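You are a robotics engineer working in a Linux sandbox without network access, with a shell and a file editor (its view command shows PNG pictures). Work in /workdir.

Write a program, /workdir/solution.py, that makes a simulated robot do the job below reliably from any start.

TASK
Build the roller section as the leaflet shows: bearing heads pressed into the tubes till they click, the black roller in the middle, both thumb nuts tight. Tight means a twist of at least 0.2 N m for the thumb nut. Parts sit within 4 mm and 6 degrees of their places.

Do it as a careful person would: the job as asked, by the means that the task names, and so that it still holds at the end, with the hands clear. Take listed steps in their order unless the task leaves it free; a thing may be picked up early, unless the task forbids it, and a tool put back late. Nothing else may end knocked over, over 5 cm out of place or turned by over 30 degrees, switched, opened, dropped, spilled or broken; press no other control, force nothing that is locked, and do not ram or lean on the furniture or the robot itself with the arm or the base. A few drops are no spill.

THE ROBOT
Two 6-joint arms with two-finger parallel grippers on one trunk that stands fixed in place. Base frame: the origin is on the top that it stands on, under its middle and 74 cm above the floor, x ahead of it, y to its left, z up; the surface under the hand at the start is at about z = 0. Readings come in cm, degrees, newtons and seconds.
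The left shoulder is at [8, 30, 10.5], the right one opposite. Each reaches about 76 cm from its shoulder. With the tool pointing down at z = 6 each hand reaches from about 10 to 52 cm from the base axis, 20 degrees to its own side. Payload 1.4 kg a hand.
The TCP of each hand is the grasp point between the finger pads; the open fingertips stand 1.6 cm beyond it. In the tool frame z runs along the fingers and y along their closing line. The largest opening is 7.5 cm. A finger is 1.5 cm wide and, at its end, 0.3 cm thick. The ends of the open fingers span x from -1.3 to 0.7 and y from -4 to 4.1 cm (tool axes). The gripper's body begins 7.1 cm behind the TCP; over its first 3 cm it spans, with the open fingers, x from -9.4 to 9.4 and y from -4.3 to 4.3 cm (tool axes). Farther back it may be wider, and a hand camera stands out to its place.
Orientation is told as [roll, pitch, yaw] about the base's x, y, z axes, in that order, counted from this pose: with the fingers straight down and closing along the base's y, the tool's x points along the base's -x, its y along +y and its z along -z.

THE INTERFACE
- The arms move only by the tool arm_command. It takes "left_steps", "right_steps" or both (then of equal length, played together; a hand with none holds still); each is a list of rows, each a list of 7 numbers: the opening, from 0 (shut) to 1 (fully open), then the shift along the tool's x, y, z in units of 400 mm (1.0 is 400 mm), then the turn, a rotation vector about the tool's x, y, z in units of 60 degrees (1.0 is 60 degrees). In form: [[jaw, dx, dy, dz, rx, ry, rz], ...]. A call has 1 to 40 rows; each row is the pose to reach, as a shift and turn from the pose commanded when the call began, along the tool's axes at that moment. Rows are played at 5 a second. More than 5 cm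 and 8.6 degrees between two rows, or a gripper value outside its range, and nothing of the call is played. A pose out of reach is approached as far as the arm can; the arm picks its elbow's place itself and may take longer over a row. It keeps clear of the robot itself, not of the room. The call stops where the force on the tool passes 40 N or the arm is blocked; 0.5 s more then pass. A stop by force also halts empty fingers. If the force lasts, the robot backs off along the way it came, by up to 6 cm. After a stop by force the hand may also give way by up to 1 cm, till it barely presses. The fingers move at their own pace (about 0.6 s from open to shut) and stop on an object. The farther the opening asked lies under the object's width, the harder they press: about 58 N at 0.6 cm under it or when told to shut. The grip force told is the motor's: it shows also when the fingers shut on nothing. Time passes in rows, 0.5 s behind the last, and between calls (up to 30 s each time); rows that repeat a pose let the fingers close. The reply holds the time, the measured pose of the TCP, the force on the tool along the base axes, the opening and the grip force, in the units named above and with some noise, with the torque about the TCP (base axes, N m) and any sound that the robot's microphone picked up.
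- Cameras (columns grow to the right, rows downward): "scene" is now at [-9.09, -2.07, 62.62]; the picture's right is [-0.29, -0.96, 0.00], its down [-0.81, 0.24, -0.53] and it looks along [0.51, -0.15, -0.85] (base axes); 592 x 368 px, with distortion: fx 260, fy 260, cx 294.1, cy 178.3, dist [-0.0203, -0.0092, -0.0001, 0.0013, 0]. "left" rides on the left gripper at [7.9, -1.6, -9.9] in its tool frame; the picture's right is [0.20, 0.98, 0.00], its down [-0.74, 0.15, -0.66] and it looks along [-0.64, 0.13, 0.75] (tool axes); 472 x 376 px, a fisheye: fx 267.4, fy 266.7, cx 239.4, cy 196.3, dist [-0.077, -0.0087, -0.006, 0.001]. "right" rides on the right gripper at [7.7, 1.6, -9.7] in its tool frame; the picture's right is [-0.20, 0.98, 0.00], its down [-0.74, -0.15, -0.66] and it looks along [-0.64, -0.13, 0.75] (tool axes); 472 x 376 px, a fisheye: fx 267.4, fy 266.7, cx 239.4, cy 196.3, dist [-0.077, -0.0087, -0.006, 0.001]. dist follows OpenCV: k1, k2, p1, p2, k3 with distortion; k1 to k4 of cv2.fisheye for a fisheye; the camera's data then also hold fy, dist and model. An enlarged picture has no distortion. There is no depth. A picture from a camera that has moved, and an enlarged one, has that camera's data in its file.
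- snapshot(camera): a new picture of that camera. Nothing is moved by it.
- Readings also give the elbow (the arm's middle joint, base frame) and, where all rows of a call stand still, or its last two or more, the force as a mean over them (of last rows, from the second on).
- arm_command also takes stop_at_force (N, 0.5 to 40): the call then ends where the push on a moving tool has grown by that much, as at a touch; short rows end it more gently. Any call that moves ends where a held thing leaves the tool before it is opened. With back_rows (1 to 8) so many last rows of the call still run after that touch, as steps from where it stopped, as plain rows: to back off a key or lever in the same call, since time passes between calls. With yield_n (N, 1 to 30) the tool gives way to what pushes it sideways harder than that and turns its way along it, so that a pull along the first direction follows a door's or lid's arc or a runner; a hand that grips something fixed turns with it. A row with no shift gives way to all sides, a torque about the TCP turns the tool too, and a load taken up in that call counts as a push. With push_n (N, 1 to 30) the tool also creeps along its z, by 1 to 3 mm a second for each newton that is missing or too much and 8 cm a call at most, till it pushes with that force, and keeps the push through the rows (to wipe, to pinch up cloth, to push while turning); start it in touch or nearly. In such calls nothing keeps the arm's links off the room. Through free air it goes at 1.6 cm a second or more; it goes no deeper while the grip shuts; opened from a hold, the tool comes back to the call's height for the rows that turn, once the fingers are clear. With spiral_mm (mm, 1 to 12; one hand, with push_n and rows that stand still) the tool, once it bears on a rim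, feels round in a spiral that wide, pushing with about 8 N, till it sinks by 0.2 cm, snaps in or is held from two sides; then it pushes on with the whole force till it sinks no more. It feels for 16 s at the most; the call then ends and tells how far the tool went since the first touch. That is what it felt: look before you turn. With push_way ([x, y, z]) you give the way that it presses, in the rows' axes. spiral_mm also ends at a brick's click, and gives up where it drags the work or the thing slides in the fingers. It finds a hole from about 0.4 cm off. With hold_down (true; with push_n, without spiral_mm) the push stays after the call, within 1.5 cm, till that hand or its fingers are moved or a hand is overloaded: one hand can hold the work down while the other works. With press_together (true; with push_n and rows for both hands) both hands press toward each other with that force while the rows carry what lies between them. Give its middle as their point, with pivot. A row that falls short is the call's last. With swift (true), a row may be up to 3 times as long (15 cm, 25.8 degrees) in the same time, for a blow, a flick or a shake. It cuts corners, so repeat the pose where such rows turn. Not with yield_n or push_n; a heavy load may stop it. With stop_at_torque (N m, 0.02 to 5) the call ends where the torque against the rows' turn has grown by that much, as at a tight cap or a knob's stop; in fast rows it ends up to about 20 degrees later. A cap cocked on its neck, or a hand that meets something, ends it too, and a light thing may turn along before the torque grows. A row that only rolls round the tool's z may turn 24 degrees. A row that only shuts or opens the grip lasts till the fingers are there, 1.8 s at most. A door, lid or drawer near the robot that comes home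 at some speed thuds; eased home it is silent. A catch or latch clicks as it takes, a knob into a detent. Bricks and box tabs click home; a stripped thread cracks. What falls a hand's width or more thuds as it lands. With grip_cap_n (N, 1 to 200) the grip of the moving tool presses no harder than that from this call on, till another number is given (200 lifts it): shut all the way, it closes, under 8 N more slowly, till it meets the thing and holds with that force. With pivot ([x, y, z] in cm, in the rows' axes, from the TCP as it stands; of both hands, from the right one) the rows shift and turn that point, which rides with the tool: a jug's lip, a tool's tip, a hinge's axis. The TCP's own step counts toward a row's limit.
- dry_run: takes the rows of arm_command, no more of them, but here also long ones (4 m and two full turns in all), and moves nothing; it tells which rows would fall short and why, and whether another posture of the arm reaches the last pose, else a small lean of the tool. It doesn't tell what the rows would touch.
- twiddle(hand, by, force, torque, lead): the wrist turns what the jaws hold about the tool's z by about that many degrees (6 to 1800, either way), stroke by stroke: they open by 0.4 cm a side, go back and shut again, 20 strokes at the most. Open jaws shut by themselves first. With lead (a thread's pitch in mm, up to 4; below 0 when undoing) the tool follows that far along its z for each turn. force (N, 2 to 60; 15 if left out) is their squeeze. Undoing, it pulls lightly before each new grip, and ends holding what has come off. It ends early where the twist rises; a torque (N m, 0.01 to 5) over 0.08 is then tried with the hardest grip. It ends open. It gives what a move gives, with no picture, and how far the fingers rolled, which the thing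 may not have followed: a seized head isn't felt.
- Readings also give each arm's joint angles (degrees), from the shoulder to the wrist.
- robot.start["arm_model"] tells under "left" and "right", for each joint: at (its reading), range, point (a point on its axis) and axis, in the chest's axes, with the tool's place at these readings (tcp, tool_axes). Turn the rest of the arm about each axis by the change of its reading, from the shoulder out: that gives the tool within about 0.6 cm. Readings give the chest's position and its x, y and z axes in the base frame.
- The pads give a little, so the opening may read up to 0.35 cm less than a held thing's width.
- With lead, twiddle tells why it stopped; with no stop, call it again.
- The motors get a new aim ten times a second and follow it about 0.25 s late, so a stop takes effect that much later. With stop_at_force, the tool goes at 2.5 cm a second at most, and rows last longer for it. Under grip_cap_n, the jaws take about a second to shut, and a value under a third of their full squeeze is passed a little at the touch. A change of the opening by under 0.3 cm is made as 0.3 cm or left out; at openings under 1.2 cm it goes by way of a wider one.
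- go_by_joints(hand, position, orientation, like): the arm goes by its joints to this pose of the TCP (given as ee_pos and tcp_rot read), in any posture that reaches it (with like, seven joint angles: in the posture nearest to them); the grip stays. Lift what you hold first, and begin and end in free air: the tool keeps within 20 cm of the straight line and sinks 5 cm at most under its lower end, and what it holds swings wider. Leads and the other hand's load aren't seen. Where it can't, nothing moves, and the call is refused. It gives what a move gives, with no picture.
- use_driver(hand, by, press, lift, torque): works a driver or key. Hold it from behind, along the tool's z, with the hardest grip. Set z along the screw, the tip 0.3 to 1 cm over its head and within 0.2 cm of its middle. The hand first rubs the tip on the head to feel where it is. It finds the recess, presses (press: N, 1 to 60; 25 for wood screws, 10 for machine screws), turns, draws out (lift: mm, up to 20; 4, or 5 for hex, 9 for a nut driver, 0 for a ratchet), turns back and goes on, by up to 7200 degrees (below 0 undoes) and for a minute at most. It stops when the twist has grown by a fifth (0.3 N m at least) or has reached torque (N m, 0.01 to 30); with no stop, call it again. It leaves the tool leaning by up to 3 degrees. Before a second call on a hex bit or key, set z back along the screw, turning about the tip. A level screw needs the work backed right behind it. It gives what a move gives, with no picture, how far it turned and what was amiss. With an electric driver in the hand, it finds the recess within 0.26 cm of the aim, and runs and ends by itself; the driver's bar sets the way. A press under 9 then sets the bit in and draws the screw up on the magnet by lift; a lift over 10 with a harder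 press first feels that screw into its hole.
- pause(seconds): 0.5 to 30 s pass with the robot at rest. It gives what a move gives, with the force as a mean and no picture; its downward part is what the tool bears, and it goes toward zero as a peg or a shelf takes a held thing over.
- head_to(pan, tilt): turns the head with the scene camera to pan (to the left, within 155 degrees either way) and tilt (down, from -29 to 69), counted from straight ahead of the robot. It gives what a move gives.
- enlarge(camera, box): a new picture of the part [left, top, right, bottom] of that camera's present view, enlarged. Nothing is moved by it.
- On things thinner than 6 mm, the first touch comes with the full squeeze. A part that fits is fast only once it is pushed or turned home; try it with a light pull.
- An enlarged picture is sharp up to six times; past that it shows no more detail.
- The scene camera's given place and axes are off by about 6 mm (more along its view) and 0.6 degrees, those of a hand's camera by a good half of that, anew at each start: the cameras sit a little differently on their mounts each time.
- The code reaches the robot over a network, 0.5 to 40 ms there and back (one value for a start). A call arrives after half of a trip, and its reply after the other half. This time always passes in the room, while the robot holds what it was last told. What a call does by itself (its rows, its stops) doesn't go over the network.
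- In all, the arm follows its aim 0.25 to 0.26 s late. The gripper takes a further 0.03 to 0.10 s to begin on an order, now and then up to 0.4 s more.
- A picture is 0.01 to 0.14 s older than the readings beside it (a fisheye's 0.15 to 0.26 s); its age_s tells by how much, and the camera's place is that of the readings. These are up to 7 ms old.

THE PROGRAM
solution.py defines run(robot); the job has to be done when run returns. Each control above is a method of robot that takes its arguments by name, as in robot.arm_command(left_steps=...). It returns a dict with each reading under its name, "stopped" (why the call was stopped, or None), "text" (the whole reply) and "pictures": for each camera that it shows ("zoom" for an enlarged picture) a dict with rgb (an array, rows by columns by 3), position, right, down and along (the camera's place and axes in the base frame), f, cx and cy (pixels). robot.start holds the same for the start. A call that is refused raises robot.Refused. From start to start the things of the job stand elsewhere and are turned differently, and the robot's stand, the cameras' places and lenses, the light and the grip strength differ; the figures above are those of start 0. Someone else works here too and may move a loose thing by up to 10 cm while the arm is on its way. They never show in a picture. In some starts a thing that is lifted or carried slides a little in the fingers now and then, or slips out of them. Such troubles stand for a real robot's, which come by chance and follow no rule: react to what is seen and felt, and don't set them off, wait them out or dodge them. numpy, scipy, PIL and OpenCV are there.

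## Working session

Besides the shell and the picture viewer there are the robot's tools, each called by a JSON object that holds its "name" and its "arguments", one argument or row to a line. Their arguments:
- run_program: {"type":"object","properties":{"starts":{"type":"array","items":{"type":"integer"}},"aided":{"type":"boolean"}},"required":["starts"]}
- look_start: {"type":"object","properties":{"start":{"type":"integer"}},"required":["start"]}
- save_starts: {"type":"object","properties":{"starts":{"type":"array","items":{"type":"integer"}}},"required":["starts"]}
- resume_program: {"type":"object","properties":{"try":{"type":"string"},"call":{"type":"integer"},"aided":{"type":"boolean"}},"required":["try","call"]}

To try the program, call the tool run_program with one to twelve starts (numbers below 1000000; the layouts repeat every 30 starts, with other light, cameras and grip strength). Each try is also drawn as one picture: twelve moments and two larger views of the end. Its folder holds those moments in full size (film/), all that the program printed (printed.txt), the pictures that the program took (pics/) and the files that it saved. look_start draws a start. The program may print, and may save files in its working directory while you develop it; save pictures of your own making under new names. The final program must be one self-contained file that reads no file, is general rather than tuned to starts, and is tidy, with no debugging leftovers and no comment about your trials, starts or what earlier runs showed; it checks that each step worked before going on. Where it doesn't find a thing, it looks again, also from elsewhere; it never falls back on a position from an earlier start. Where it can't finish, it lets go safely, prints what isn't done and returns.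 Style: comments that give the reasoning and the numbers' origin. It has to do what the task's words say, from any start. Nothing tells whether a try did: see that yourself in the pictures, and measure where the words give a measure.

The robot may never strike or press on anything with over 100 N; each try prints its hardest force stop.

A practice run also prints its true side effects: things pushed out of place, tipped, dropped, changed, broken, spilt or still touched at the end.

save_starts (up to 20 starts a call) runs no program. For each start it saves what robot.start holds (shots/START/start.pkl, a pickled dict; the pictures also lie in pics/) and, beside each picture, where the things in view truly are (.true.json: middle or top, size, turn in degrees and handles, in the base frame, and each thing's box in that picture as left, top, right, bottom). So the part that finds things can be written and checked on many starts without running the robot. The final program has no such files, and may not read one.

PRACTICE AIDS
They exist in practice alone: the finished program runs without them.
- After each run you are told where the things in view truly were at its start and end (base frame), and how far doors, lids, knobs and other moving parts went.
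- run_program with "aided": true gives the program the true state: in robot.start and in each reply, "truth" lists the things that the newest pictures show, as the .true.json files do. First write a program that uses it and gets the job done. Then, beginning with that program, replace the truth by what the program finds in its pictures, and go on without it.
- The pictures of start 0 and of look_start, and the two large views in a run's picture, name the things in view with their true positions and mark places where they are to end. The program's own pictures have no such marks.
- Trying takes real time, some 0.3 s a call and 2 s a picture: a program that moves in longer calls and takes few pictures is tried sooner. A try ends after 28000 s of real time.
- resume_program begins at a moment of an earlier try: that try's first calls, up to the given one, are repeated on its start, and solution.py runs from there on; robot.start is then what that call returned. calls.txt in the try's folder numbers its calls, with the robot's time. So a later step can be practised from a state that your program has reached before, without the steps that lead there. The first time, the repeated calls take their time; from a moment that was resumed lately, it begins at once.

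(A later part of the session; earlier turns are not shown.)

```bash
cd /workdir && cat src/p7_cell.py src/p5b_kinds.py
```

```text
# ---------------------------------------------------------------- the work place

FLAT_DOUBT = spread(.8, (.7, .7, 2))
# What a survey looks for, large and telling things first: the ways each may lie, a match's doubt, and the floor.
SOUGHT = {BLOCK: ([pose()], spread((.7, .7, .1), .3), BOARD_TOP),
          **{shape: (KINDS[shape].ways, KINDS[shape].doubt, BOARD_TOP / 2)
             for shape in (*BLACK[::-1], *STEEL[::-1], GUIDE, HEAD, NUT)},
          BOARD: (attitudes((0,), 1, rolls=range(0, 180, 3)), FLAT_DOUBT, 0)}
LOOKOUTS = [(x, y, 0) for x in (38, 20) for y in (25, -35, -5, 45, -55)]


def blocks(*boxes):
    return Thing(Shape([box(*ranges) for ranges in boxes], pitch=9), pose())


class Cell:
    """The robot, its calibration and what it knows of the things before it."""

    def __init__(self, robot):
        self.robot, self.reply = robot, robot.start
        self.left, self.right = self.arms = [Arm(self, hand) for hand in ('left', 'right')]
        self.frame, self.things, self.decoys = None, [], []
        self.missing = [BLOCK, BLACK[0]] + 2 * [STEEL[0], GUIDE, NUT, BOARD] + 6 * [HEAD]
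        self.fixtures = [Thing(Shape([rod(4.5, (0, 60))], pitch=9), pose())]      # the camera's mast
        self.fixtures += [Thing(Shape([box((-4.5, 4.5), (-11, 11), (0, 1 + BERTH))], pitch=9), arm.read.foot)
                          for arm in self.arms]
        # Till the top has been seen, all of it counts as full, and its far side as walled off.
        self.leaflet = blocks(((52, 70), (-60, 60), (0, 30)))
        self.clutter, self.bare = [blocks(((15, 56), (-60, 60), (0, 7)))], np.zeros((0, 4))
        self.scene, self.scene_lens = None, None
        self.moved, self.heard, self.setbacks = False, '', 0

    def call(self, name, **arguments):
        try:
            reply = getattr(self.robot, name)(**arguments)
        except self.robot.Refused as refusal:
            raise Setback(f'{name} was refused: {refusal}') from refusal
        self.heard += reply.get('heard') or ''
        if 'left_ee_pos' in reply:
            self.reply, self.moved = reply, name != 'pause'
            for arm in self.arms:
                arm.sense()
        return reply

    def recover_aims(self):
        """A stop of one arm sets the aims of both anew."""
        reply = self.call('pause', seconds=.6)
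        for arm in self.arms:
            arm.recover_aim(reply)

    def other(self, arm):
        return self.right if arm is self.left else self.left

    def holder(self, thing):
        return next((arm for arm in self.arms if arm.held is thing), None)

    def all_of(self, *shapes):
        return [thing for thing in self.things if thing.shape in shapes]

    def surroundings(self, *but):
        return [thing for thing in self.things + self.fixtures + self.clutter + [self.leaflet] if thing not in but]

    def body(self, arm):
        return arm.limbs(arm.q(), arm.width())

    def obstacles(self, arm, *but):
        return self.surroundings(arm.held, *but) + self.body(self.other(arm))

    def balls(self):
        return np.vstack([arm.balls() for arm in self.arms])

    def travel(self, arm, q, margin=2.):
        """Go to a posture; the other arm, unless it is at work, first makes way if it is near."""
        other = self.other(arm)
        if not other.busy and arm.room(q[None], self.body(other), far=12, top=False)[0] < 10:
            other.park()
        arm.travel(q, margin)

    # Pictures.

    def look(self, arm, box=None):
        """A view by the hand's camera, enlarged if a box is given."""
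        if self.moved:
            self.call('pause', seconds=.5)      # a picture is up to 0.26 s old, and the arm 0.25 s late
        if box is None:
            picture = self.call('snapshot', camera=arm.hand)['pictures'][arm.hand]
        else:
            picture = self.call('enlarge', camera=arm.hand, box=[int(c) for c in box])['pictures']['zoom']
        return View(picture, arm.camera(), self.balls())

    def close_up(self, arm, points, margin=1.3):
        """A view of some points by the hand's camera, enlarged as far as they allow."""
        local = carry(inverse(arm.camera()), points)
        pixels = arm.lens.pixels(local)
        pixels = pixels[arm.lens.covers(pixels)]
        if not len(pixels):
            return self.look(arm)
        half = (pixels.max(0) - pixels.min(0)) / 2 + margin * arm.lens.focal / norm(local).mean()
        half = np.maximum(half, max(half.max() * .6, 35))
        corners = np.clip((pixels.max(0) + pixels.min(0)) / 2 + np.outer((-1, 1), half), 0, arm.lens.size)
        return self.look(arm, None if half.max() > 150 else corners.ravel())

    def survey(self):
        """The whole top, four times enlarged, with both arms out of the way."""
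        if self.scene is None:
            self.call('head_to', pan=0, tilt=55)
            picture = self.call('snapshot', camera='scene')['pictures']['scene']
            self.scene, self.scene_lens = camera_pose(picture), Lens(picture)
        for arm in sorted(self.arms, key=lambda arm: -arm.tool()[2, 3]):
            arm.park()
        corners = np.array([(x, y, z) for x in (14, 52) for y in (-60, 48) for z in (0, 6)])
        pixels = self.scene_lens.pixels(carry(inverse(self.scene), corners))
        left, top = (pixels.min(0) + pixels.max(0)) / 2 - (2 * 142, 88)
        tiles = [self.call('enlarge', camera='scene', box=[u, v, u + 146, v + 92])['pictures']['zoom']
                 for u in range(int(np.clip(left, 0, 20)), 450, 142) for v in (int(top), int(top) + 88)]
        return View(stitched(tiles), self.scene, self.balls())

    def vantages(self, arm, points, distances, slant, share=1.):
        """Postures in which the hand's camera shows a share of some points, at most `slant` off the vertical."""
        low, high = (arm.true.limits + (8 * DEG, -8 * DEG)).T
        q = RANDOM.uniform(np.maximum(low, np.array([-90, -20, -60, -70, -60, -110]) * DEG),
                           np.minimum(high, np.array([90, 70, 70, 110, 60, 110]) * DEG), (100000, 6))
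        eyes = arm.true.forward(q) @ arm.true.mount
        toward = eyes[:, :3, 3] - points.mean(0)
        keep = (norm(toward) > distances[0]) & (norm(toward) < distances[1]) & (angle(toward, Z) < slant)
        local = carry(inverse(eyes[keep]), points)
        pixels = arm.lens.pixels(local)
        # The hand fills the picture's lower part.
        q = q[keep][(arm.lens.covers(pixels) & (local[..., 2] > 5) & (pixels[..., 1] < 225)).mean(1) >= share][:400]
        return q[arm.room(q, self.surroundings(arm.held), far=5) > 4]

    # Keeping track of things.

    def sight(self, view, thing, cov, enough=.9):
        """A thing's pose in a view. Unless enough edges match near its known pose, a wider range is tried too."""
        others = [other for other in self.things if other is not thing]
        sight = fit(view, thing.shape, thing.T, cov, others)
        for wider, penalty in ((1, 0), (9, .07), (9, .07)):
            if sight.edges < enough:
                rival = fit(view, thing.shape, thing.T, wider * cov, others)
                sight = rival if rival.score - penalty > sight.score else sight
        note('  sight', thing.name, sight.edges, sight.colour, sight.count,
             gap(sight.T, thing.T)[:3], angle(sight.T[:3, 2], thing.T[:3, 2]) / DEG, true_error(thing, sight.T))
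        return sight

    def drift(self, view, thing):
        """How far across the line of sight a survey has a thing from its known pose; infinite if it is not there.

        The frame and the boards stand on the top, which tells their distance; so their poses are corrected.
        """
        flat = thing is self.frame or thing.shape is BOARD
        sight = self.sight(view, thing, spread(.3, 1 if thing.shape.size > 10 else 4))
        if sight.edges < .55 if flat else sight.score < SURE - .1:      # the long edges alone make up half
            return np.inf
        ends = np.array([thing.shape.low, thing.shape.high]) if flat else thing.shape.ends
        drift = norm(view.project(sight.T, ends) - view.project(thing.T, ends)).max() / view.scale(thing.T)
        if flat and drift > .2:
            thing.T = laid_flat(sight.T, view.T[:3, 3])
        return drift

    def lose(self, thing):
        self.things.remove(thing)
        self.missing.append(thing.shape)

    def take_stock(self):
        """See in a survey whether all is where it is thought to be, and look for what is not."""
        view, first = self.survey(), self.frame is None
        if first or np.isinf(self.drift(view, self.frame)):
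            self.find_frame(view)
        if first:
            leaning = [spin(Z, yaw * DEG) @ spin(Y, LEAFLET_LEAN * DEG) for yaw in range(-15, 16, 2)]
            for foot in find(view, LEAFLET_FOOT, leaning, 1, self.things, spread((1, 1, .15), (.3, .5, 2)), 0):
                self.leaflet = Thing(LEAFLET, foot.T) if foot.score > SURE - .2 else self.leaflet
        for thing in list(self.things):
            in_view = not self.holder(thing) and view.shows(thing.T, thing.shape.skin, []).mean() > .7
            if thing is not self.frame and in_view and self.drift(view, thing) > (9 if thing.shape is BOARD else .8):
                self.lose(thing)
        found = self.find_missing(view, SOUGHT)
        if first:
            level(view, [self.frame] + self.all_of(BOARD), self.things + [self.leaflet])
            self.scene = view.T
        for thing in [self.frame] + self.all_of(BOARD):
            thing.T = laid_flat(thing.T, view.T[:3, 3])
        for thing in found:
            if thing.kind:
                set_down(thing, view.T[:3, 3], self.all_of(BOARD))
            if thing.shape in STEEL + BLACK:
                self.note_cradle(thing)
        if not any(arm.held for arm in self.arms):      # a loaded hand hides some of the top
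            self.map_top(view)

    def note_cradle(self, tube):
        """A tube that lies level on a board has not rolled off, so it lies in a cradle."""
        for board in self.all_of(BOARD):
            T = inverse(board.T) @ tube.T
            if (abs(T[2, 2]) < .1 and (np.abs(T[:3, 3] - (BOARD_TOP + TUBE_RADIUS) * Z) < (*BOARD.high[:2], .5)).all()
                    and all(norm(T[:3, 3] - cradle[:3, 3]) > 4 for cradle in board.cradles)):
                board.cradles.append(T)

    def find_frame(self, view):
        """Its x axis is to point away from the left arm; once it holds parts, they tell its ends apart."""
        shape = self.frame.shape if self.frame else FRAME
        found = find(view, shape, attitudes((0,), 1, rolls=range(0, 180 if shape is FRAME else 360, 3)), 1, [], FLAT_DOUBT, FEET)
        if not found or found[0].score < SURE - .2:
            raise Setback('the frame is not in sight')
        if shape is FRAME and found[0].T[:3, 0] @ (1, -.3, 0) < 0:
            found[0].T = found[0].T @ spin(Z, np.pi)
        self.things = found + [thing for thing in self.things if thing is not self.frame]
        self.frame = found[0]
        note('frame', self.frame.score, self.frame.T[:3, 3], self.frame.T[:3, 0])

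    def find_missing(self, view, shapes, least=SURE):
        """Search a view for the missing things of some shapes; returns those found."""
        found = []
        for shape in shapes:
            if shape in self.missing:
                ways, doubt, floor = SOUGHT[shape]
                decoys = [decoy for decoy in self.decoys if decoy.shape is shape]
                known = self.things + decoys + [self.leaflet] * (self.leaflet.shape is LEAFLET)
                for thing in find(view, shape, ways, self.missing.count(shape), known, doubt, floor):
                    note('found', thing.name, thing.score, thing.middle(), true_error(thing) if thing.kind else '')
                    if thing.score > least:
                        self.missing.remove(shape)
                        self.things.append(thing)
                        found.append(thing)
        return found

    def look_around(self, shape, places):
        """Search for a missing part from above, with a hand's camera, at one place after the other."""
        for place in np.array(places, float):
            arm = min(self.arms, key=lambda arm: norm(place - arm.true.foot[:3, 3]) + 25 * bool(arm.held))
            patch = place + 9 * circle(8)
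            postures = self.vantages(arm, patch, (24, 34), 40 * DEG)
            if len(postures):
                self.travel(arm, postures[norm(postures - arm.q()).argmin()])
                view, found = self.close_up(arm, patch, 4), None
                for thing in self.find_missing(view, [shape]):
                    set_down(thing, view.T[:3, 3], self.all_of(BOARD))
                    found = thing
                if found:
                    return found
        return None

    def map_top(self, view):
        """Note where the top is bare, and fill what is neither bare nor known with balls, as low heaps."""
        points = np.dstack([GRID, 0 * GRID[..., 0]])[::2, ::2]
        pixels = view.project(pose(), points)
        bare = view.sample(view.colours['top'], pixels) & view.lens.covers(pixels)
        heaped = ~bare & (points[..., 0] > 12)
        heaped[heaped] = view.shows(pose(), points[heaped], self.things + [self.leaflet], near=True)
        room, height = (2 * GRID_STEP * cv2.distanceTransform(np.uint8(mask), cv2.DIST_L2, 5)
                        for mask in (cv2.medianBlur(np.uint8(bare), 3), heaped))
        self.bare = np.dstack([points, room])[::4, ::4].reshape(-1, 4)
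        heaps = np.dstack([points, np.minimum(height - .5, 6)])[::3, ::3].reshape(-1, 4)
        kept = np.zeros((1, 4))
        for ball in heaps[np.argsort(-heaps[:, 3])][:np.sum(heaps[:, 3] > 1)]:
            if (norm(kept[:, :3] - ball[:3]) - .7 * kept[:, 3]).min() > 0:
                kept = np.vstack([kept, ball])
        self.clutter = [Cloud(kept[side]) for side in (kept[:, 1] > 0, kept[:, 1] <= 0) if side.any()]

    # Calibration.

    def calibrate(self, arm, count=8):
        """Find an arm's errors from pictures that its camera takes of the frame, whose pose is known."""
        frame, records, doubt = self.frame, [], np.diag(ARM_DOUBT ** 2)

        def misplaced(errors, motors, way, seen):
            arm.set_errors(errors)
            q = motors + arm.bend(motors + errors[:6], way)
            return gap(arm.true.forward(q) @ arm.true.mount @ seen, frame.T)

        def residuals(errors):
            weights, *rest = map(np.array, zip(*records))
            return np.r_[errors / ARM_DOUBT, np.einsum('nij,nj->ni', weights, misplaced(errors, *rest)).ravel()]

        arm.set_errors(0 * ARM_DOUBT)
        for q in self.viewpoints(arm, count):
            arm.travel(q, 3.5)
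            view, errors, motors = self.look(arm), arm.errors, arm.motors
            effect = slopes(lambda e: misplaced(e, motors, arm.way, inverse(view.T) @ frame.T), errors)
            cov = 1.5 * effect @ doubt @ effect.T + spread(.15, .3)
            others = [thing for thing in self.things if thing is not frame]
            sight = max((fit(view, FRAME, frame.T, cov, others) for _ in range(3)), key=lambda sight: sight.score)
            sight = fit(view, FRAME, sight.T, spread(1, 3), others, search=False)
            note('cal', arm.hand, sight.edges, sight.count, gap(sight.T, frame.T))
            if sight.edges > .55:
                # Beyond the fit, the joints' play leaves about 0.04 cm and 0.1 degrees unexplained.
                weight = np.linalg.inv(np.linalg.cholesky(sight.cov + spread(.04, .1)))
                records.append((weight, motors, arm.way, inverse(view.T) @ sight.T))
                solved = least_squares(residuals, errors, loss='soft_l1', x_scale=ARM_DOUBT, max_nfev=12)
                errors, doubt = solved.x, np.linalg.inv(solved.jac.T @ solved.jac)
            arm.set_errors(errors)
        note('errors', arm.hand, errors / np.r_[[DEG] * 6, [1] * 3, [DEG] * 3, [1] * 3, [DEG] * 3], solved.fun[len(errors):].std())
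        if len(records) < count - 2 or solved.fun[len(errors):].std() > 2:
            raise Setback(f'the {arm.hand} camera\'s pictures of the frame do not agree')
        if self.drift(self.survey(), frame) > .25:
            raise Setback('the frame was moved while it was looked at')
        arm.calibrated = True

    def viewpoints(self, arm, count):
        """Postures with the frame in clear view that together tell most about the arm's errors."""
        corners = np.array([(x, y, WALL_TOP) for x in (-FRAME_END, -4, 4, FRAME_END) for y in (-WALL_OUT, WALL_OUT)])
        q = self.vantages(arm, carry(self.frame.T, corners), (18, 36), 58 * DEG, .75)
        if len(q) < count:
            raise Setback(f'the {arm.hand} camera cannot be brought to look at the frame')
        seen = inverse(arm.true.forward(q) @ arm.true.mount) @ self.frame.T

        def misplaced(errors):
            arm.set_errors(errors)
            return gap(arm.true.forward(q + arm.bend(q, 0)) @ arm.true.mount @ seen, self.frame.T)

        errors = arm.errors
        effects = slopes(misplaced, errors) * ARM_DOUBT / np.r_[[.06] * 3, [.15 * DEG] * 3][:, None]
        arm.set_errors(errors)
        known, chosen = np.eye(len(errors)), []
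        for _ in range(count):
            gains = np.linalg.slogdet(known + np.swapaxes(effects, 1, 2) @ effects)[1]
            gains[chosen] = 0
            chosen.append(gains.argmax())
            known += effects[chosen[-1]].T @ effects[chosen[-1]]
        tour = [arm.q()]
        while chosen:
            chosen.sort(key=lambda i: -np.abs(q[i] - tour[-1]).max())
            tour.append(q[chosen.pop()])
        return tour[1:]


# ---------------------------------------------------------------- the loose parts and how to hold them

class Grasps:
    """Tool poses in a thing's frame, with the thing's width there and how poor a hold each gives."""

    def __init__(self, poses, widths, costs):
        self.poses, self.widths, self.costs = np.array(poses), np.array(widths), np.array(costs)

    def only(self, keep):
        return Grasps(self.poses[keep], self.widths[keep], self.costs[keep])


def grasps_on(shape, seats, tilts):
    """Grasps across the z axis at seats (z, width, roll, cost), where no other step of the shape is in the way.

    Tilt 0 comes from +z; a positive tilt lowers the camera's side. A narrow thing may be held nearer to the
    fingertips, which are 1.6 cm beyond the TCP; these have to pass the axis of a round one.
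    """
    rows, depths = [], np.array([0, .35, .7, 1, 1.3] + [1.6, 2] * (not shape.round.any()))
    for z, width, roll, cost in seats:
        finger = FINGER + (0, width / 2 + .03, 0, 0)
        balls = np.vstack([finger, finger * (1, -1, 1, 1), PALM + (0, 0, 0, .5)])
        for tilt in tilts:
            poses = spin(Z, roll * DEG) @ pose(z * Z, (180 - tilt) * DEG * Y) @ pose(np.outer(-depths, Z))
            free = (shape.distance(carry(poses @ pose(.25 * Z), balls[:, :3])) > balls[:, 3]).all(1)
            rows += [(poses[i], width, cost + .8 * depths[i] ** 2) for i in np.flatnonzero(free)[:1 if width > 4.8 else None]]
    return Grasps(*zip(*rows))


class Kind:
    """A sort of loose part: its weight, the ways it may lie, its turns onto itself about z, and its grasps.

    `rests` are the ways in which it may be put down on the bare top, each with a cost if it could roll.
    """

    def __init__(self, name, shape, weight, ways, rests, seats, tilts, turn_step=15):
        self.name, self.weight, self.ways, self.rests = name, weight, ways, rests
        self.turns = spin(Z, np.arange(0, 360, turn_step) * DEG)
        self.grasps = grasps_on(shape, seats, tilts)
        self.doubt = spread((.7, .7, .6), 3 if shape.size > 10 else 11)     # of a match in the survey


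ALL_ROUND = np.arange(-170, 181, 10)
ACROSS = ALL_ROUND[np.abs(np.abs(ALL_ROUND) - 90) <= 40]
FLIPS = spin(X, np.array([0, np.pi]))
HEAD_WEIGHT = .3
KINDS = {
    HEAD: Kind('bearing head', HEAD, HEAD_WEIGHT, attitudes((0, 35, 77, 132, 180), 30),
               [([pose()], 0), (attitudes((77,), 90), 8)],
               [(1.75, 2 * AXLE_RADIUS, 0, 0), (FLANGE / 2, 5, 0, 1), (-.8, 4.48, 0, 1)], ALL_ROUND),
    NUT: Kind('thumb nut', NUT, .1, attitudes(range(0, 181, 30), 30),
              [([pose()], 0), (attitudes((90,), 90), 8)], [(1.25, 2 * NUT_RADIUS, 0, 0)], ALL_ROUND),
    GUIDE: Kind('side guide', GUIDE, 1., attitudes((90,), 3, 180, (0, 90)), [(attitudes((90,), 45, 180), 0)],
                [(z, width, roll, (z / 5) ** 2) for z in (-6, -3.75, -2, 0, 2, 3.75, 6)
                 for width, roll in ((1.8, 0), (2.4, 90))], ACROSS, 180)}
for name, shapes, weight in (('steel tube', STEEL, 2.9), ('black tube', BLACK, 1.5)):
    for heads, shape in enumerate(shapes):
        KINDS[shape] = Kind(name, shape, weight + heads * HEAD_WEIGHT, attitudes((90, 0), 5, 360 if heads == 1 else 180),
                            [(attitudes((90,), 90), 6)],
                            [(z, 2 * TUBE_RADIUS, 0, (z / 3.5) ** 2) for z in np.arange(-4.5, 5, 1.5)], ACROSS)
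```

```bash
cd /workdir && cat src/p8_hands.py
```

```text
# ---------------------------------------------------------------- picking and placing

STAND_OFF = 5       # a hand stops this far before a grasp, looks, and then comes straight
LEEWAY = 1.2        # the fingers open at least this much wider than a thing
PAD_GIVE = .15      # the opening reads about this much less than a held thing's width
PADS_MIDDLE = .05   # the open fingers' ends span y from -4 to 4.1
LIFT = STUD_TOP - WALL_TOP + .5     # frees a part even from a stud
DEAD_END = 25       # the cost of a rest from which no grasp leads on at once; it may still be a step on the way


def backed(tool, by):
    return tool @ pose(-by * Z)


def squared(shape, grip):
    """A thing's pose in the tool frame once the pads have turned it flat against them and centred it."""
    facing = np.round(grip[1, :3]) if shape is GUIDE else unit(grip[1, :3] * (X + Y))
    grip = pose(turn=np.cross(grip[:3, :3] @ facing, Y)) @ grip
    return shifted(grip, (PADS_MIDDLE - grip[1, 3]) * Y)


def strain(q, slack):
    """How awkward postures are: best are joints in mid range and an elbow that is not stretched."""
    cost = (4 * np.maximum(1 - slack / (15 * DEG), 0) + (q[..., 4] / .9) ** 2 + (q[..., 5] / 2.2) ** 2
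            + np.maximum(-q[..., 2] / .3 - 1.5, 0))
    return np.where(slack > 4 * DEG, cost, np.inf)


class Goal:
    """Poses, any of which will do for a thing, and the arms that may bring it there from `lift` above.

    `drawback(arm, q, tools)` is a further cost of doing the work in some postures.
    """

    def __init__(self, poses, arms, lift, drawback=None, in_the_way=(), costs=0):
        self.poses, self.arms, self.lift = poses.reshape(-1, 4, 4), arms, lift
        self.drawback, self.in_the_way = drawback, list(in_the_way)
        self.costs = np.broadcast_to(costs, poses.shape[:-2]).ravel()


class Hands(Cell):
    """Getting things into a hand with a grasp that suits what is to be done, and putting them down."""

    def rate(self, arm, thing, goal, grasps=None, spare=.1):
        """For each grasp, the cost of the best of the goal's poses that leaves the hand room to spare, and that pose."""
        grasps = grasps or thing.kind.grasps
        tools = goal.poses[:, None] @ grasps.poses
        q = arm.true.backward(tools)
        costs = np.full(q.shape[:2], np.inf)
        rows, columns = np.nonzero(arm.true.slack(q) > 4 * DEG)
        if len(rows):
            tools, q = tools[rows, columns], q[rows, columns]
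            back, above = (arm.true.backward(T) for T in (backed(tools, STAND_OFF), shifted(tools, goal.lift * Z)))
            cost = strain(q, np.min([arm.true.slack(each) for each in (q, back, above)], 0)) + goal.costs[rows]
            cost += arm.dislike(q) + (goal.drawback(arm, q, tools) if goal.drawback else 0)
            best = np.argsort(cost)[:min(3500, np.isfinite(cost).sum())]
            obstacles = self.surroundings(arm.held, thing) + goal.in_the_way
            least_room = spare - min(.15 * self.setbacks, .6)   # a finger that brushes something is better than giving up
            for width in set(grasps.widths):
                some, room = best[grasps.widths[columns[best]] == width], 1.2
                for postures, wider in ((q, LEEWAY), (back, LEEWAY), (q, 0)):
                    room = np.minimum(room, arm.room(postures[some], obstacles, width + wider, far=1.2))
                    some, room = some[room > least_room], room[room > least_room]
                costs[rows[some], columns[some]] = cost[some] + 3 * (1.2 - room) ** 2
        return costs.min(0) + grasps.costs, goal.poses[costs.argmin(0)]

    def rate_held(self, arm, goal):
        grasp = Grasps([inverse(arm.grip)], [arm.held_width + PAD_GIVE], [0])
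        costs, poses = self.rate(arm, arm.held, goal, grasp)
        return costs[0], poses[0]

    def lying(self, thing, T=None):
        return Goal((thing.T if T is None else T) @ thing.kind.turns, self.arms, 3)

    def move(self, arm, tool):
        self.travel(arm, arm.true.backward(tool))

    # Looking closely.

    def locate(self, view, thing, cov):
        """Correct a thing's pose by a hand's view, if that shows it; a round thing keeps its turn about its axis."""
        sight = self.sight(view, thing, cov)
        twins = [other for other in self.all_of(thing.shape) if other is not thing]
        if not sight.clear or any(norm(twin.T[:3, 3] - sight.T[:3, 3]) < 1.5 for twin in twins):
            return False
        thing.T = sight.T if thing.shape is GUIDE else nearest_turn(sight.T, thing.T)
        holder = self.holder(thing)
        if holder:
            holder.grip = inverse(holder.tool()) @ thing.T
        return True

    def check_grip(self, arm, view=None):
        """See how a thing sits in the fingers: square to the pads, but perhaps slid or turned between them."""
        thing = arm.held
        if arm.has_lost():
            raise Setback(f'the {thing.name} has left the fingers')
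        arm.grip, lever = squared(thing.shape, arm.grip), np.eye(6)
        thing.T = arm.tool() @ arm.grip
        lever[:3, 3:] = np.cross(np.eye(3), arm.tool()[:3, 3] - thing.T[:3, 3])     # it turns about the pads
        self.locate(view or self.close_up(arm, thing.skin()), thing,
                    lever @ spread((.5, .08, .5), (.7, 8, .7), arm.tool()) @ lever.T)

    def find_again(self, thing):
        """Look from above for a thing that is not where it was; someone may have moved it by 10 cm."""
        self.lose(thing)
        found = self.look_around(thing.shape, [thing.middle()])
        if not found:
            self.decoys.append(thing)
            raise Setback(f'the {thing.name} is not where it was seen')
        self.things[self.things.index(found)], thing.T = thing, found.T

    def in_stock(self, *shapes):
        """The known parts of some shapes; if there are none, all of the top is searched."""
        for shape in shapes:
            if not self.all_of(*shapes) and shape in self.missing:
                for arm in self.arms:
                    self.free(arm)
                self.take_stock()
                if not self.all_of(shape) and not self.look_around(shape, LOOKOUTS):
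                    self.decoys = []        # one of them may have been the real thing after all
                    self.find_missing(self.survey(), [shape], SURE - .2)
        if not self.all_of(*shapes):
            raise Setback(f'no {KINDS[shapes[0]].name} is in sight')
        return self.all_of(*shapes)

    # Single moves.

    def widest(self, arm, tool, width, thing):
        """The widest opening that leaves the fingers room."""
        q, obstacles = arm.true.backward(tool[None]), self.obstacles(arm, thing)
        openings = np.minimum(width + np.array([2.4, 1.8, LEEWAY]), OPEN)
        return openings[np.argmax([arm.room(q, obstacles, opening, far=.6)[0] for opening in openings])]

    def take(self, arm, thing, grasp, width):
        """From the stand-off, close the fingers on a thing."""
        tool = thing.T @ grasp
        arm.opening = self.widest(arm, tool, width, thing)
        arm.slide(backed(tool, 2.8))
        arm.settle(backed(tool, 2.8), within=.25, tries=2)
        arm.slide(tool, .15)
        arm.settle(tool, within=.15, tries=3, upright=1)
        arm.jaws(0)
        note('  took', thing.name, arm.width(), width, gap(arm.tool(), tool)[:3])
        if abs(arm.width() + PAD_GIVE - width) > .4:
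            arm.shunned.append(arm.q())
            self.let_go(arm, thing, width)
            raise Setback(f'the fingers missed the {thing.name}')
        arm.held, arm.held_width, arm.grip = thing, arm.width(), squared(thing.shape, inverse(arm.tool()) @ thing.T)

    def let_go(self, arm, thing, width=None):
        """Open and draw back along the fingers."""
        arm.held = None
        arm.relax()
        arm.jaws(self.widest(arm, arm.tool(), width or arm.held_width + PAD_GIVE, thing))
        arm.draw_off(-STAND_OFF * arm.tool()[:3, 2])

    def pick(self, arm, thing, uses):
        """Pick a thing up with the grasp that is best now and, by the costs `uses`, later.

        If it lies too far from where it was thought to be, the hand stays empty and its pose is corrected.
        """
        costs, poses = self.rate(arm, thing, self.lying(thing))
        best = np.argmin(costs + uses)
        grasp = thing.kind.grasps.only([best])
        thing.T = planned = poses[best]
        note('pick', arm.hand, thing.name, thing.middle(), costs[best], uses[best], grasp.poses[0][:3, 3], grasp.poses[0][:3, 2])
        arm.opening = min(grasp.widths[0] + 3.5, OPEN)
        self.move(arm, backed(planned @ grasp.poses[0], STAND_OFF))
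        large = thing.shape.size > 10       # a survey tells the turn of a large thing well, but not where it ends
        if not self.locate(self.close_up(arm, thing.skin()), thing,
                           spread((.7, .7, 1.3), 4, thing.T) if large else spread(.7, 10)):
            return self.find_again(thing)
        moved = norm(thing.skin() - carry(planned, thing.shape.skin)).max()
        if moved < .5 or moved < 2 and self.rate(arm, thing, Goal(thing.T, [arm], 3), grasp)[0][0] < costs[best] + 2.5:
            self.take(arm, thing, grasp.poses[0], grasp.widths[0])
            arm.draw_off(LIFT * Z, .15)
            self.check_grip(arm)

    def hover(self, arm, goal):
        """Carry what a hand holds to above the goal's best pose, and return that pose."""
        cost, T = self.rate_held(arm, goal)
        if np.isinf(cost):
            raise Setback(f'the {arm.held.name} cannot be set down as it is held')
        note('hover', arm.hand, arm.held.name, cost, T[:3, 3], T[:3, 2], (T @ inverse(arm.grip))[:3, 2])
        self.move(arm, shifted(T, goal.lift * Z) @ inverse(arm.grip))
        return T

    def lower(self, arm, goal):
        """Set what a hand holds down on the top or in a cradle, and keep hold of it."""
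        T = self.hover(arm, goal)
        self.check_grip(arm)
        ends = carry(arm.grip, arm.held.shape.ends)
        arm.slide(shifted(T, 1.2 * Z) @ inverse(arm.grip), .15)
        arm.settle(shifted(T, .8 * Z) @ inverse(arm.grip), ends, within=.2, tries=3)
        arm.slide(shifted(T, -.25 * Z) @ inverse(arm.grip), .1)       # the top's height is known to about that

    def put_down(self, arm, goal):
        self.lower(arm, goal)
        self.let_go(arm, arm.held)

    def plan_meeting(self, giver, taker, uses):
        """The giver's posture, and the taker's grasp and width, for passing a thing over; None if there is none."""
        thing = giver.held
        grasps, turns = thing.kind.grasps, thing.kind.turns
        choices = RANDOM.permutation(np.argwhere(np.tile(np.isfinite(uses), (len(turns), 1))))[:900]
        holds, widths = turns[choices[:, 0]] @ grasps.poses[choices[:, 1]], grasps.widths[choices[:, 1]]
        fist, room = Cloud(giver.true.hand_balls(giver.width() + LEEWAY / 2)), np.ones(len(holds))
        for i, (hold, width) in enumerate(zip(holds, widths)):
            balls = taker.true.hand_balls(width + LEEWAY / 2)
            room[i] = min((fist.distance(carry(giver.grip @ hold, balls[:, :3])) - balls[:, 3]).min(), 1)
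        costs = uses[choices[:, 1]] + 4 * (1 - room) ** 2
        keep = np.flatnonzero(room > .25)[np.argsort(costs[room > .25])][:200]
        # The hands meet between the arms, high enough to be clear of all that stands on the top.
        first = RANDOM.uniform(*(giver.true.limits + (15 * DEG, -15 * DEG)).T, (150000, 6))
        tools = giver.true.forward(first)
        near = (np.abs(tools[:, :3, 3] - (27, 0, 19)) < (10, 10, 4)).all(1) & (tools[:, 2, 2] < .2)
        first, tools = first[near][:500], tools[near][:500]
        second = taker.true.backward(tools[:, None] @ giver.grip @ holds[keep])
        total = strain(first, giver.true.slack(first))[:, None] + strain(second, taker.true.slack(second)) + costs[keep]
        obstacles = self.surroundings(thing)
        for i, j in zip(*np.unravel_index(np.argsort(total, None)[:min(150, np.isfinite(total).sum())], total.shape)):
            mine, theirs = (np.array([q, arm.true.backward(backed(arm.true.forward(q), STAND_OFF))])
                            for arm, q in ((giver, first[i]), (taker, second[i, j])))
            links = giver.limbs(first[i], 0)[1:]
            if (min(giver.true.slack(mine).min(), taker.true.slack(theirs).min()) > 8 * DEG
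                    and giver.room(mine, obstacles, None, thing.shape, giver.grip).min() > 2
                    and taker.room(theirs, obstacles + links, widths[keep[j]]).min() > 1.8):
                note('hand over', giver.hand, thing.name, total[i, j], room[keep[j]], first[i] / DEG, second[i, j] / DEG, holds[keep[j]][:3, 3], holds[keep[j]][:3, 2])
                return first[i], holds[keep[j]], widths[keep[j]]
        return None

    def hand_over(self, giver, uses):
        """Pass a thing to the other hand in the air, if that can take it with a grasp of finite `uses`."""
        thing, taker = giver.held, self.other(giver)
        meeting = self.plan_meeting(giver, taker, uses)
        if meeting is None:
            return False
        q, hold, width = meeting
        self.travel(giver, q)
        self.check_grip(giver)
        giver.busy, taker.opening = True, min(width + 3.5, OPEN)
        self.move(taker, backed(thing.T @ hold, STAND_OFF))
        self.locate(self.close_up(taker, thing.skin()), thing, spread(.4, 2))
        self.take(taker, thing, hold, width)
        giver.busy, giver.held = False, None
        taker.push(0 * Z)       # it takes up the weight
        self.let_go(giver, thing)
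        self.check_grip(taker)
        return True

    # Choosing the moves.

    def spots(self, room, radii, count):
        """Bare places on the top, best those at the given distances from the left and right arms' feet."""
        spots = self.bare[self.bare[:, 3] > room, :3]
        for thing in self.things + self.fixtures:
            if not self.holder(thing):
                spots = spots[thing.distance(spots + Z) > room]
        costs = sum((norm(spots - arm.true.foot[:3, 3]) - radius) ** 2 for arm, radius in zip(self.arms, radii))
        chosen = []
        for spot in spots[np.argsort(costs)]:
            if len(chosen) < count and all(norm(spot - other) > 3.5 for other in chosen):
                chosen.append(spot)
        return chosen

    def rests(self, thing, uses=None):
        """Where to put a thing down so that it can be picked up for a use, given by its costs by arm and grasp."""
        others = self.surroundings(thing)

        def vacant(T):
            skin = carry(T, thing.shape.skin)
            return all(other.distance(skin).min() > (-.4 if other in self.all_of(BOARD) else .8) for other in others)

        places = [(resting(thing.shape, way, spot, 0), cost) for spot in self.spots(3.5, (33, 33), 7)
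                  for ways, cost in thing.kind.rests for way in ways]
        places = [(T, cost) for T, cost in places if vacant(T)]
        if thing.shape in STEEL + BLACK:
            for cradle in [board.T @ T for board in self.all_of(BOARD) for T in board.cradles]:
                for flip in FLIPS:
                    places += [(T, 0) for T in cradle @ flip @ pose(np.outer((0, -1.5, 1.5), Z)) if vacant(T)][:1]
        if not places:
            raise Setback(f'there is no place to put the {thing.name}')
        # It will lie a little off, so the next grasp is planned with more room.
        costs = [cost + min([DEAD_END] + [(self.rate(arm, thing, self.lying(thing, T), spare=.35)[0] + use).min()
                                          for arm, use in (uses or {}).items()]) for T, cost in places]
        return Goal(np.array([T for T, _ in places])[:, None] @ thing.kind.turns, self.arms, 3, costs=np.c_[costs])

    def free(self, arm):
        if arm.held:
            self.put_down(arm, self.rests(arm.held))

    def regrasp(self, holder, uses):
        """Bring a held thing nearer to a use, by way of the other hand or of the top."""
        thing, other = holder.held, self.other(holder)
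        rest = self.rests(thing, uses)
        cost = self.rate_held(holder, rest)[0]
        if other in uses and not other.held and cost > uses[other].min() + 12 and self.hand_over(holder, uses[other]):
            return
        if np.isfinite(cost):
            return self.put_down(holder, rest)
        self.free(other)
        if not self.hand_over(holder, self.rate(other, thing, rest)[0]):
            raise Setback(f'the {thing.name} cannot be turned')

    def fetch(self, thing, goal, pick=True):
        """Get a thing into a hand that can bring it to the goal, and return that arm.

        Without `pick` it is only made to lie so that one grasp serves both ends.
        """
        costs = {arm: self.rate(arm, thing, goal)[0] for arm in goal.arms}
        least = np.min(list(costs.values()))
        if np.isinf(least):
            raise Setback(f'no hand can bring the {thing.name} to its place')
        for limit in least + np.arange(3, 9, .5):       # the longer it takes, the poorer a grasp will do
            uses = {arm: np.where(cost < limit, cost, np.inf) for arm, cost in costs.items()}
            holder = self.holder(thing)
            if holder:
                if holder in uses and self.rate_held(holder, goal)[0] < limit + 1:
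                    return holder
                self.regrasp(holder, uses)
                continue
            picks = {arm: self.rate(arm, thing, self.lying(thing))[0] for arm in self.arms}
            if np.isinf(list(picks.values())).all():
                self.find_again(thing)      # seen from close by it may lie otherwise, or be something else
                raise Setback(f'no hand can get at the {thing.name}')
            if all(np.isinf(picks[arm] + use).all() for arm, use in uses.items()):
                rest = self.rests(thing, uses)
                if rest.costs.min() >= DEAD_END:
                    continue
                uses = {arm: np.minimum(self.rate(arm, thing, rest)[0], 40) for arm in self.arms}
            elif not pick:
                return None
            arm = min(uses, key=lambda arm: (picks[arm] + uses[arm]).min())
            if arm.held:
                self.free(arm)
            else:
                self.pick(arm, thing, uses[arm])
        raise Setback(f'the {thing.name} could not be fetched')

    def handiest(self, shape, goal):
        """The loose thing of a shape that is in a hand, or else easiest to bring to a goal."""
        things = self.in_stock(shape)
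        uses = {arm: np.minimum(self.rate(arm, things[0], goal)[0], 30) for arm in goal.arms}
        return min(things, key=lambda thing: -1 if self.holder(thing) else min(
            (self.rate(arm, thing, self.lying(thing))[0] + use).min() for arm, use in uses.items()))

    def withdraw(self):
        """After a setback, take the hands out of whatever they are in, the upper one first."""
        for arm in sorted(self.arms, key=lambda arm: -arm.tool()[2, 3]):
            arm.busy = arm.aim_sure = False
            if arm.held and arm.has_lost():
                self.lose(arm.held)
                arm.held = None
            arm.relax()
            with suppress(Setback):     # if one hand is stuck, the other may make room for it
                if arm.held:
                    arm.draw_off(LIFT * Z)
                elif arm.room(arm.q()[None], self.obstacles(arm))[0] < 2:
                    arm.jaws(max(arm.opening, arm.width() + LEEWAY * (arm.opening == 0)))
                    arm.draw_off(-STAND_OFF * arm.tool()[:3, 2])
```

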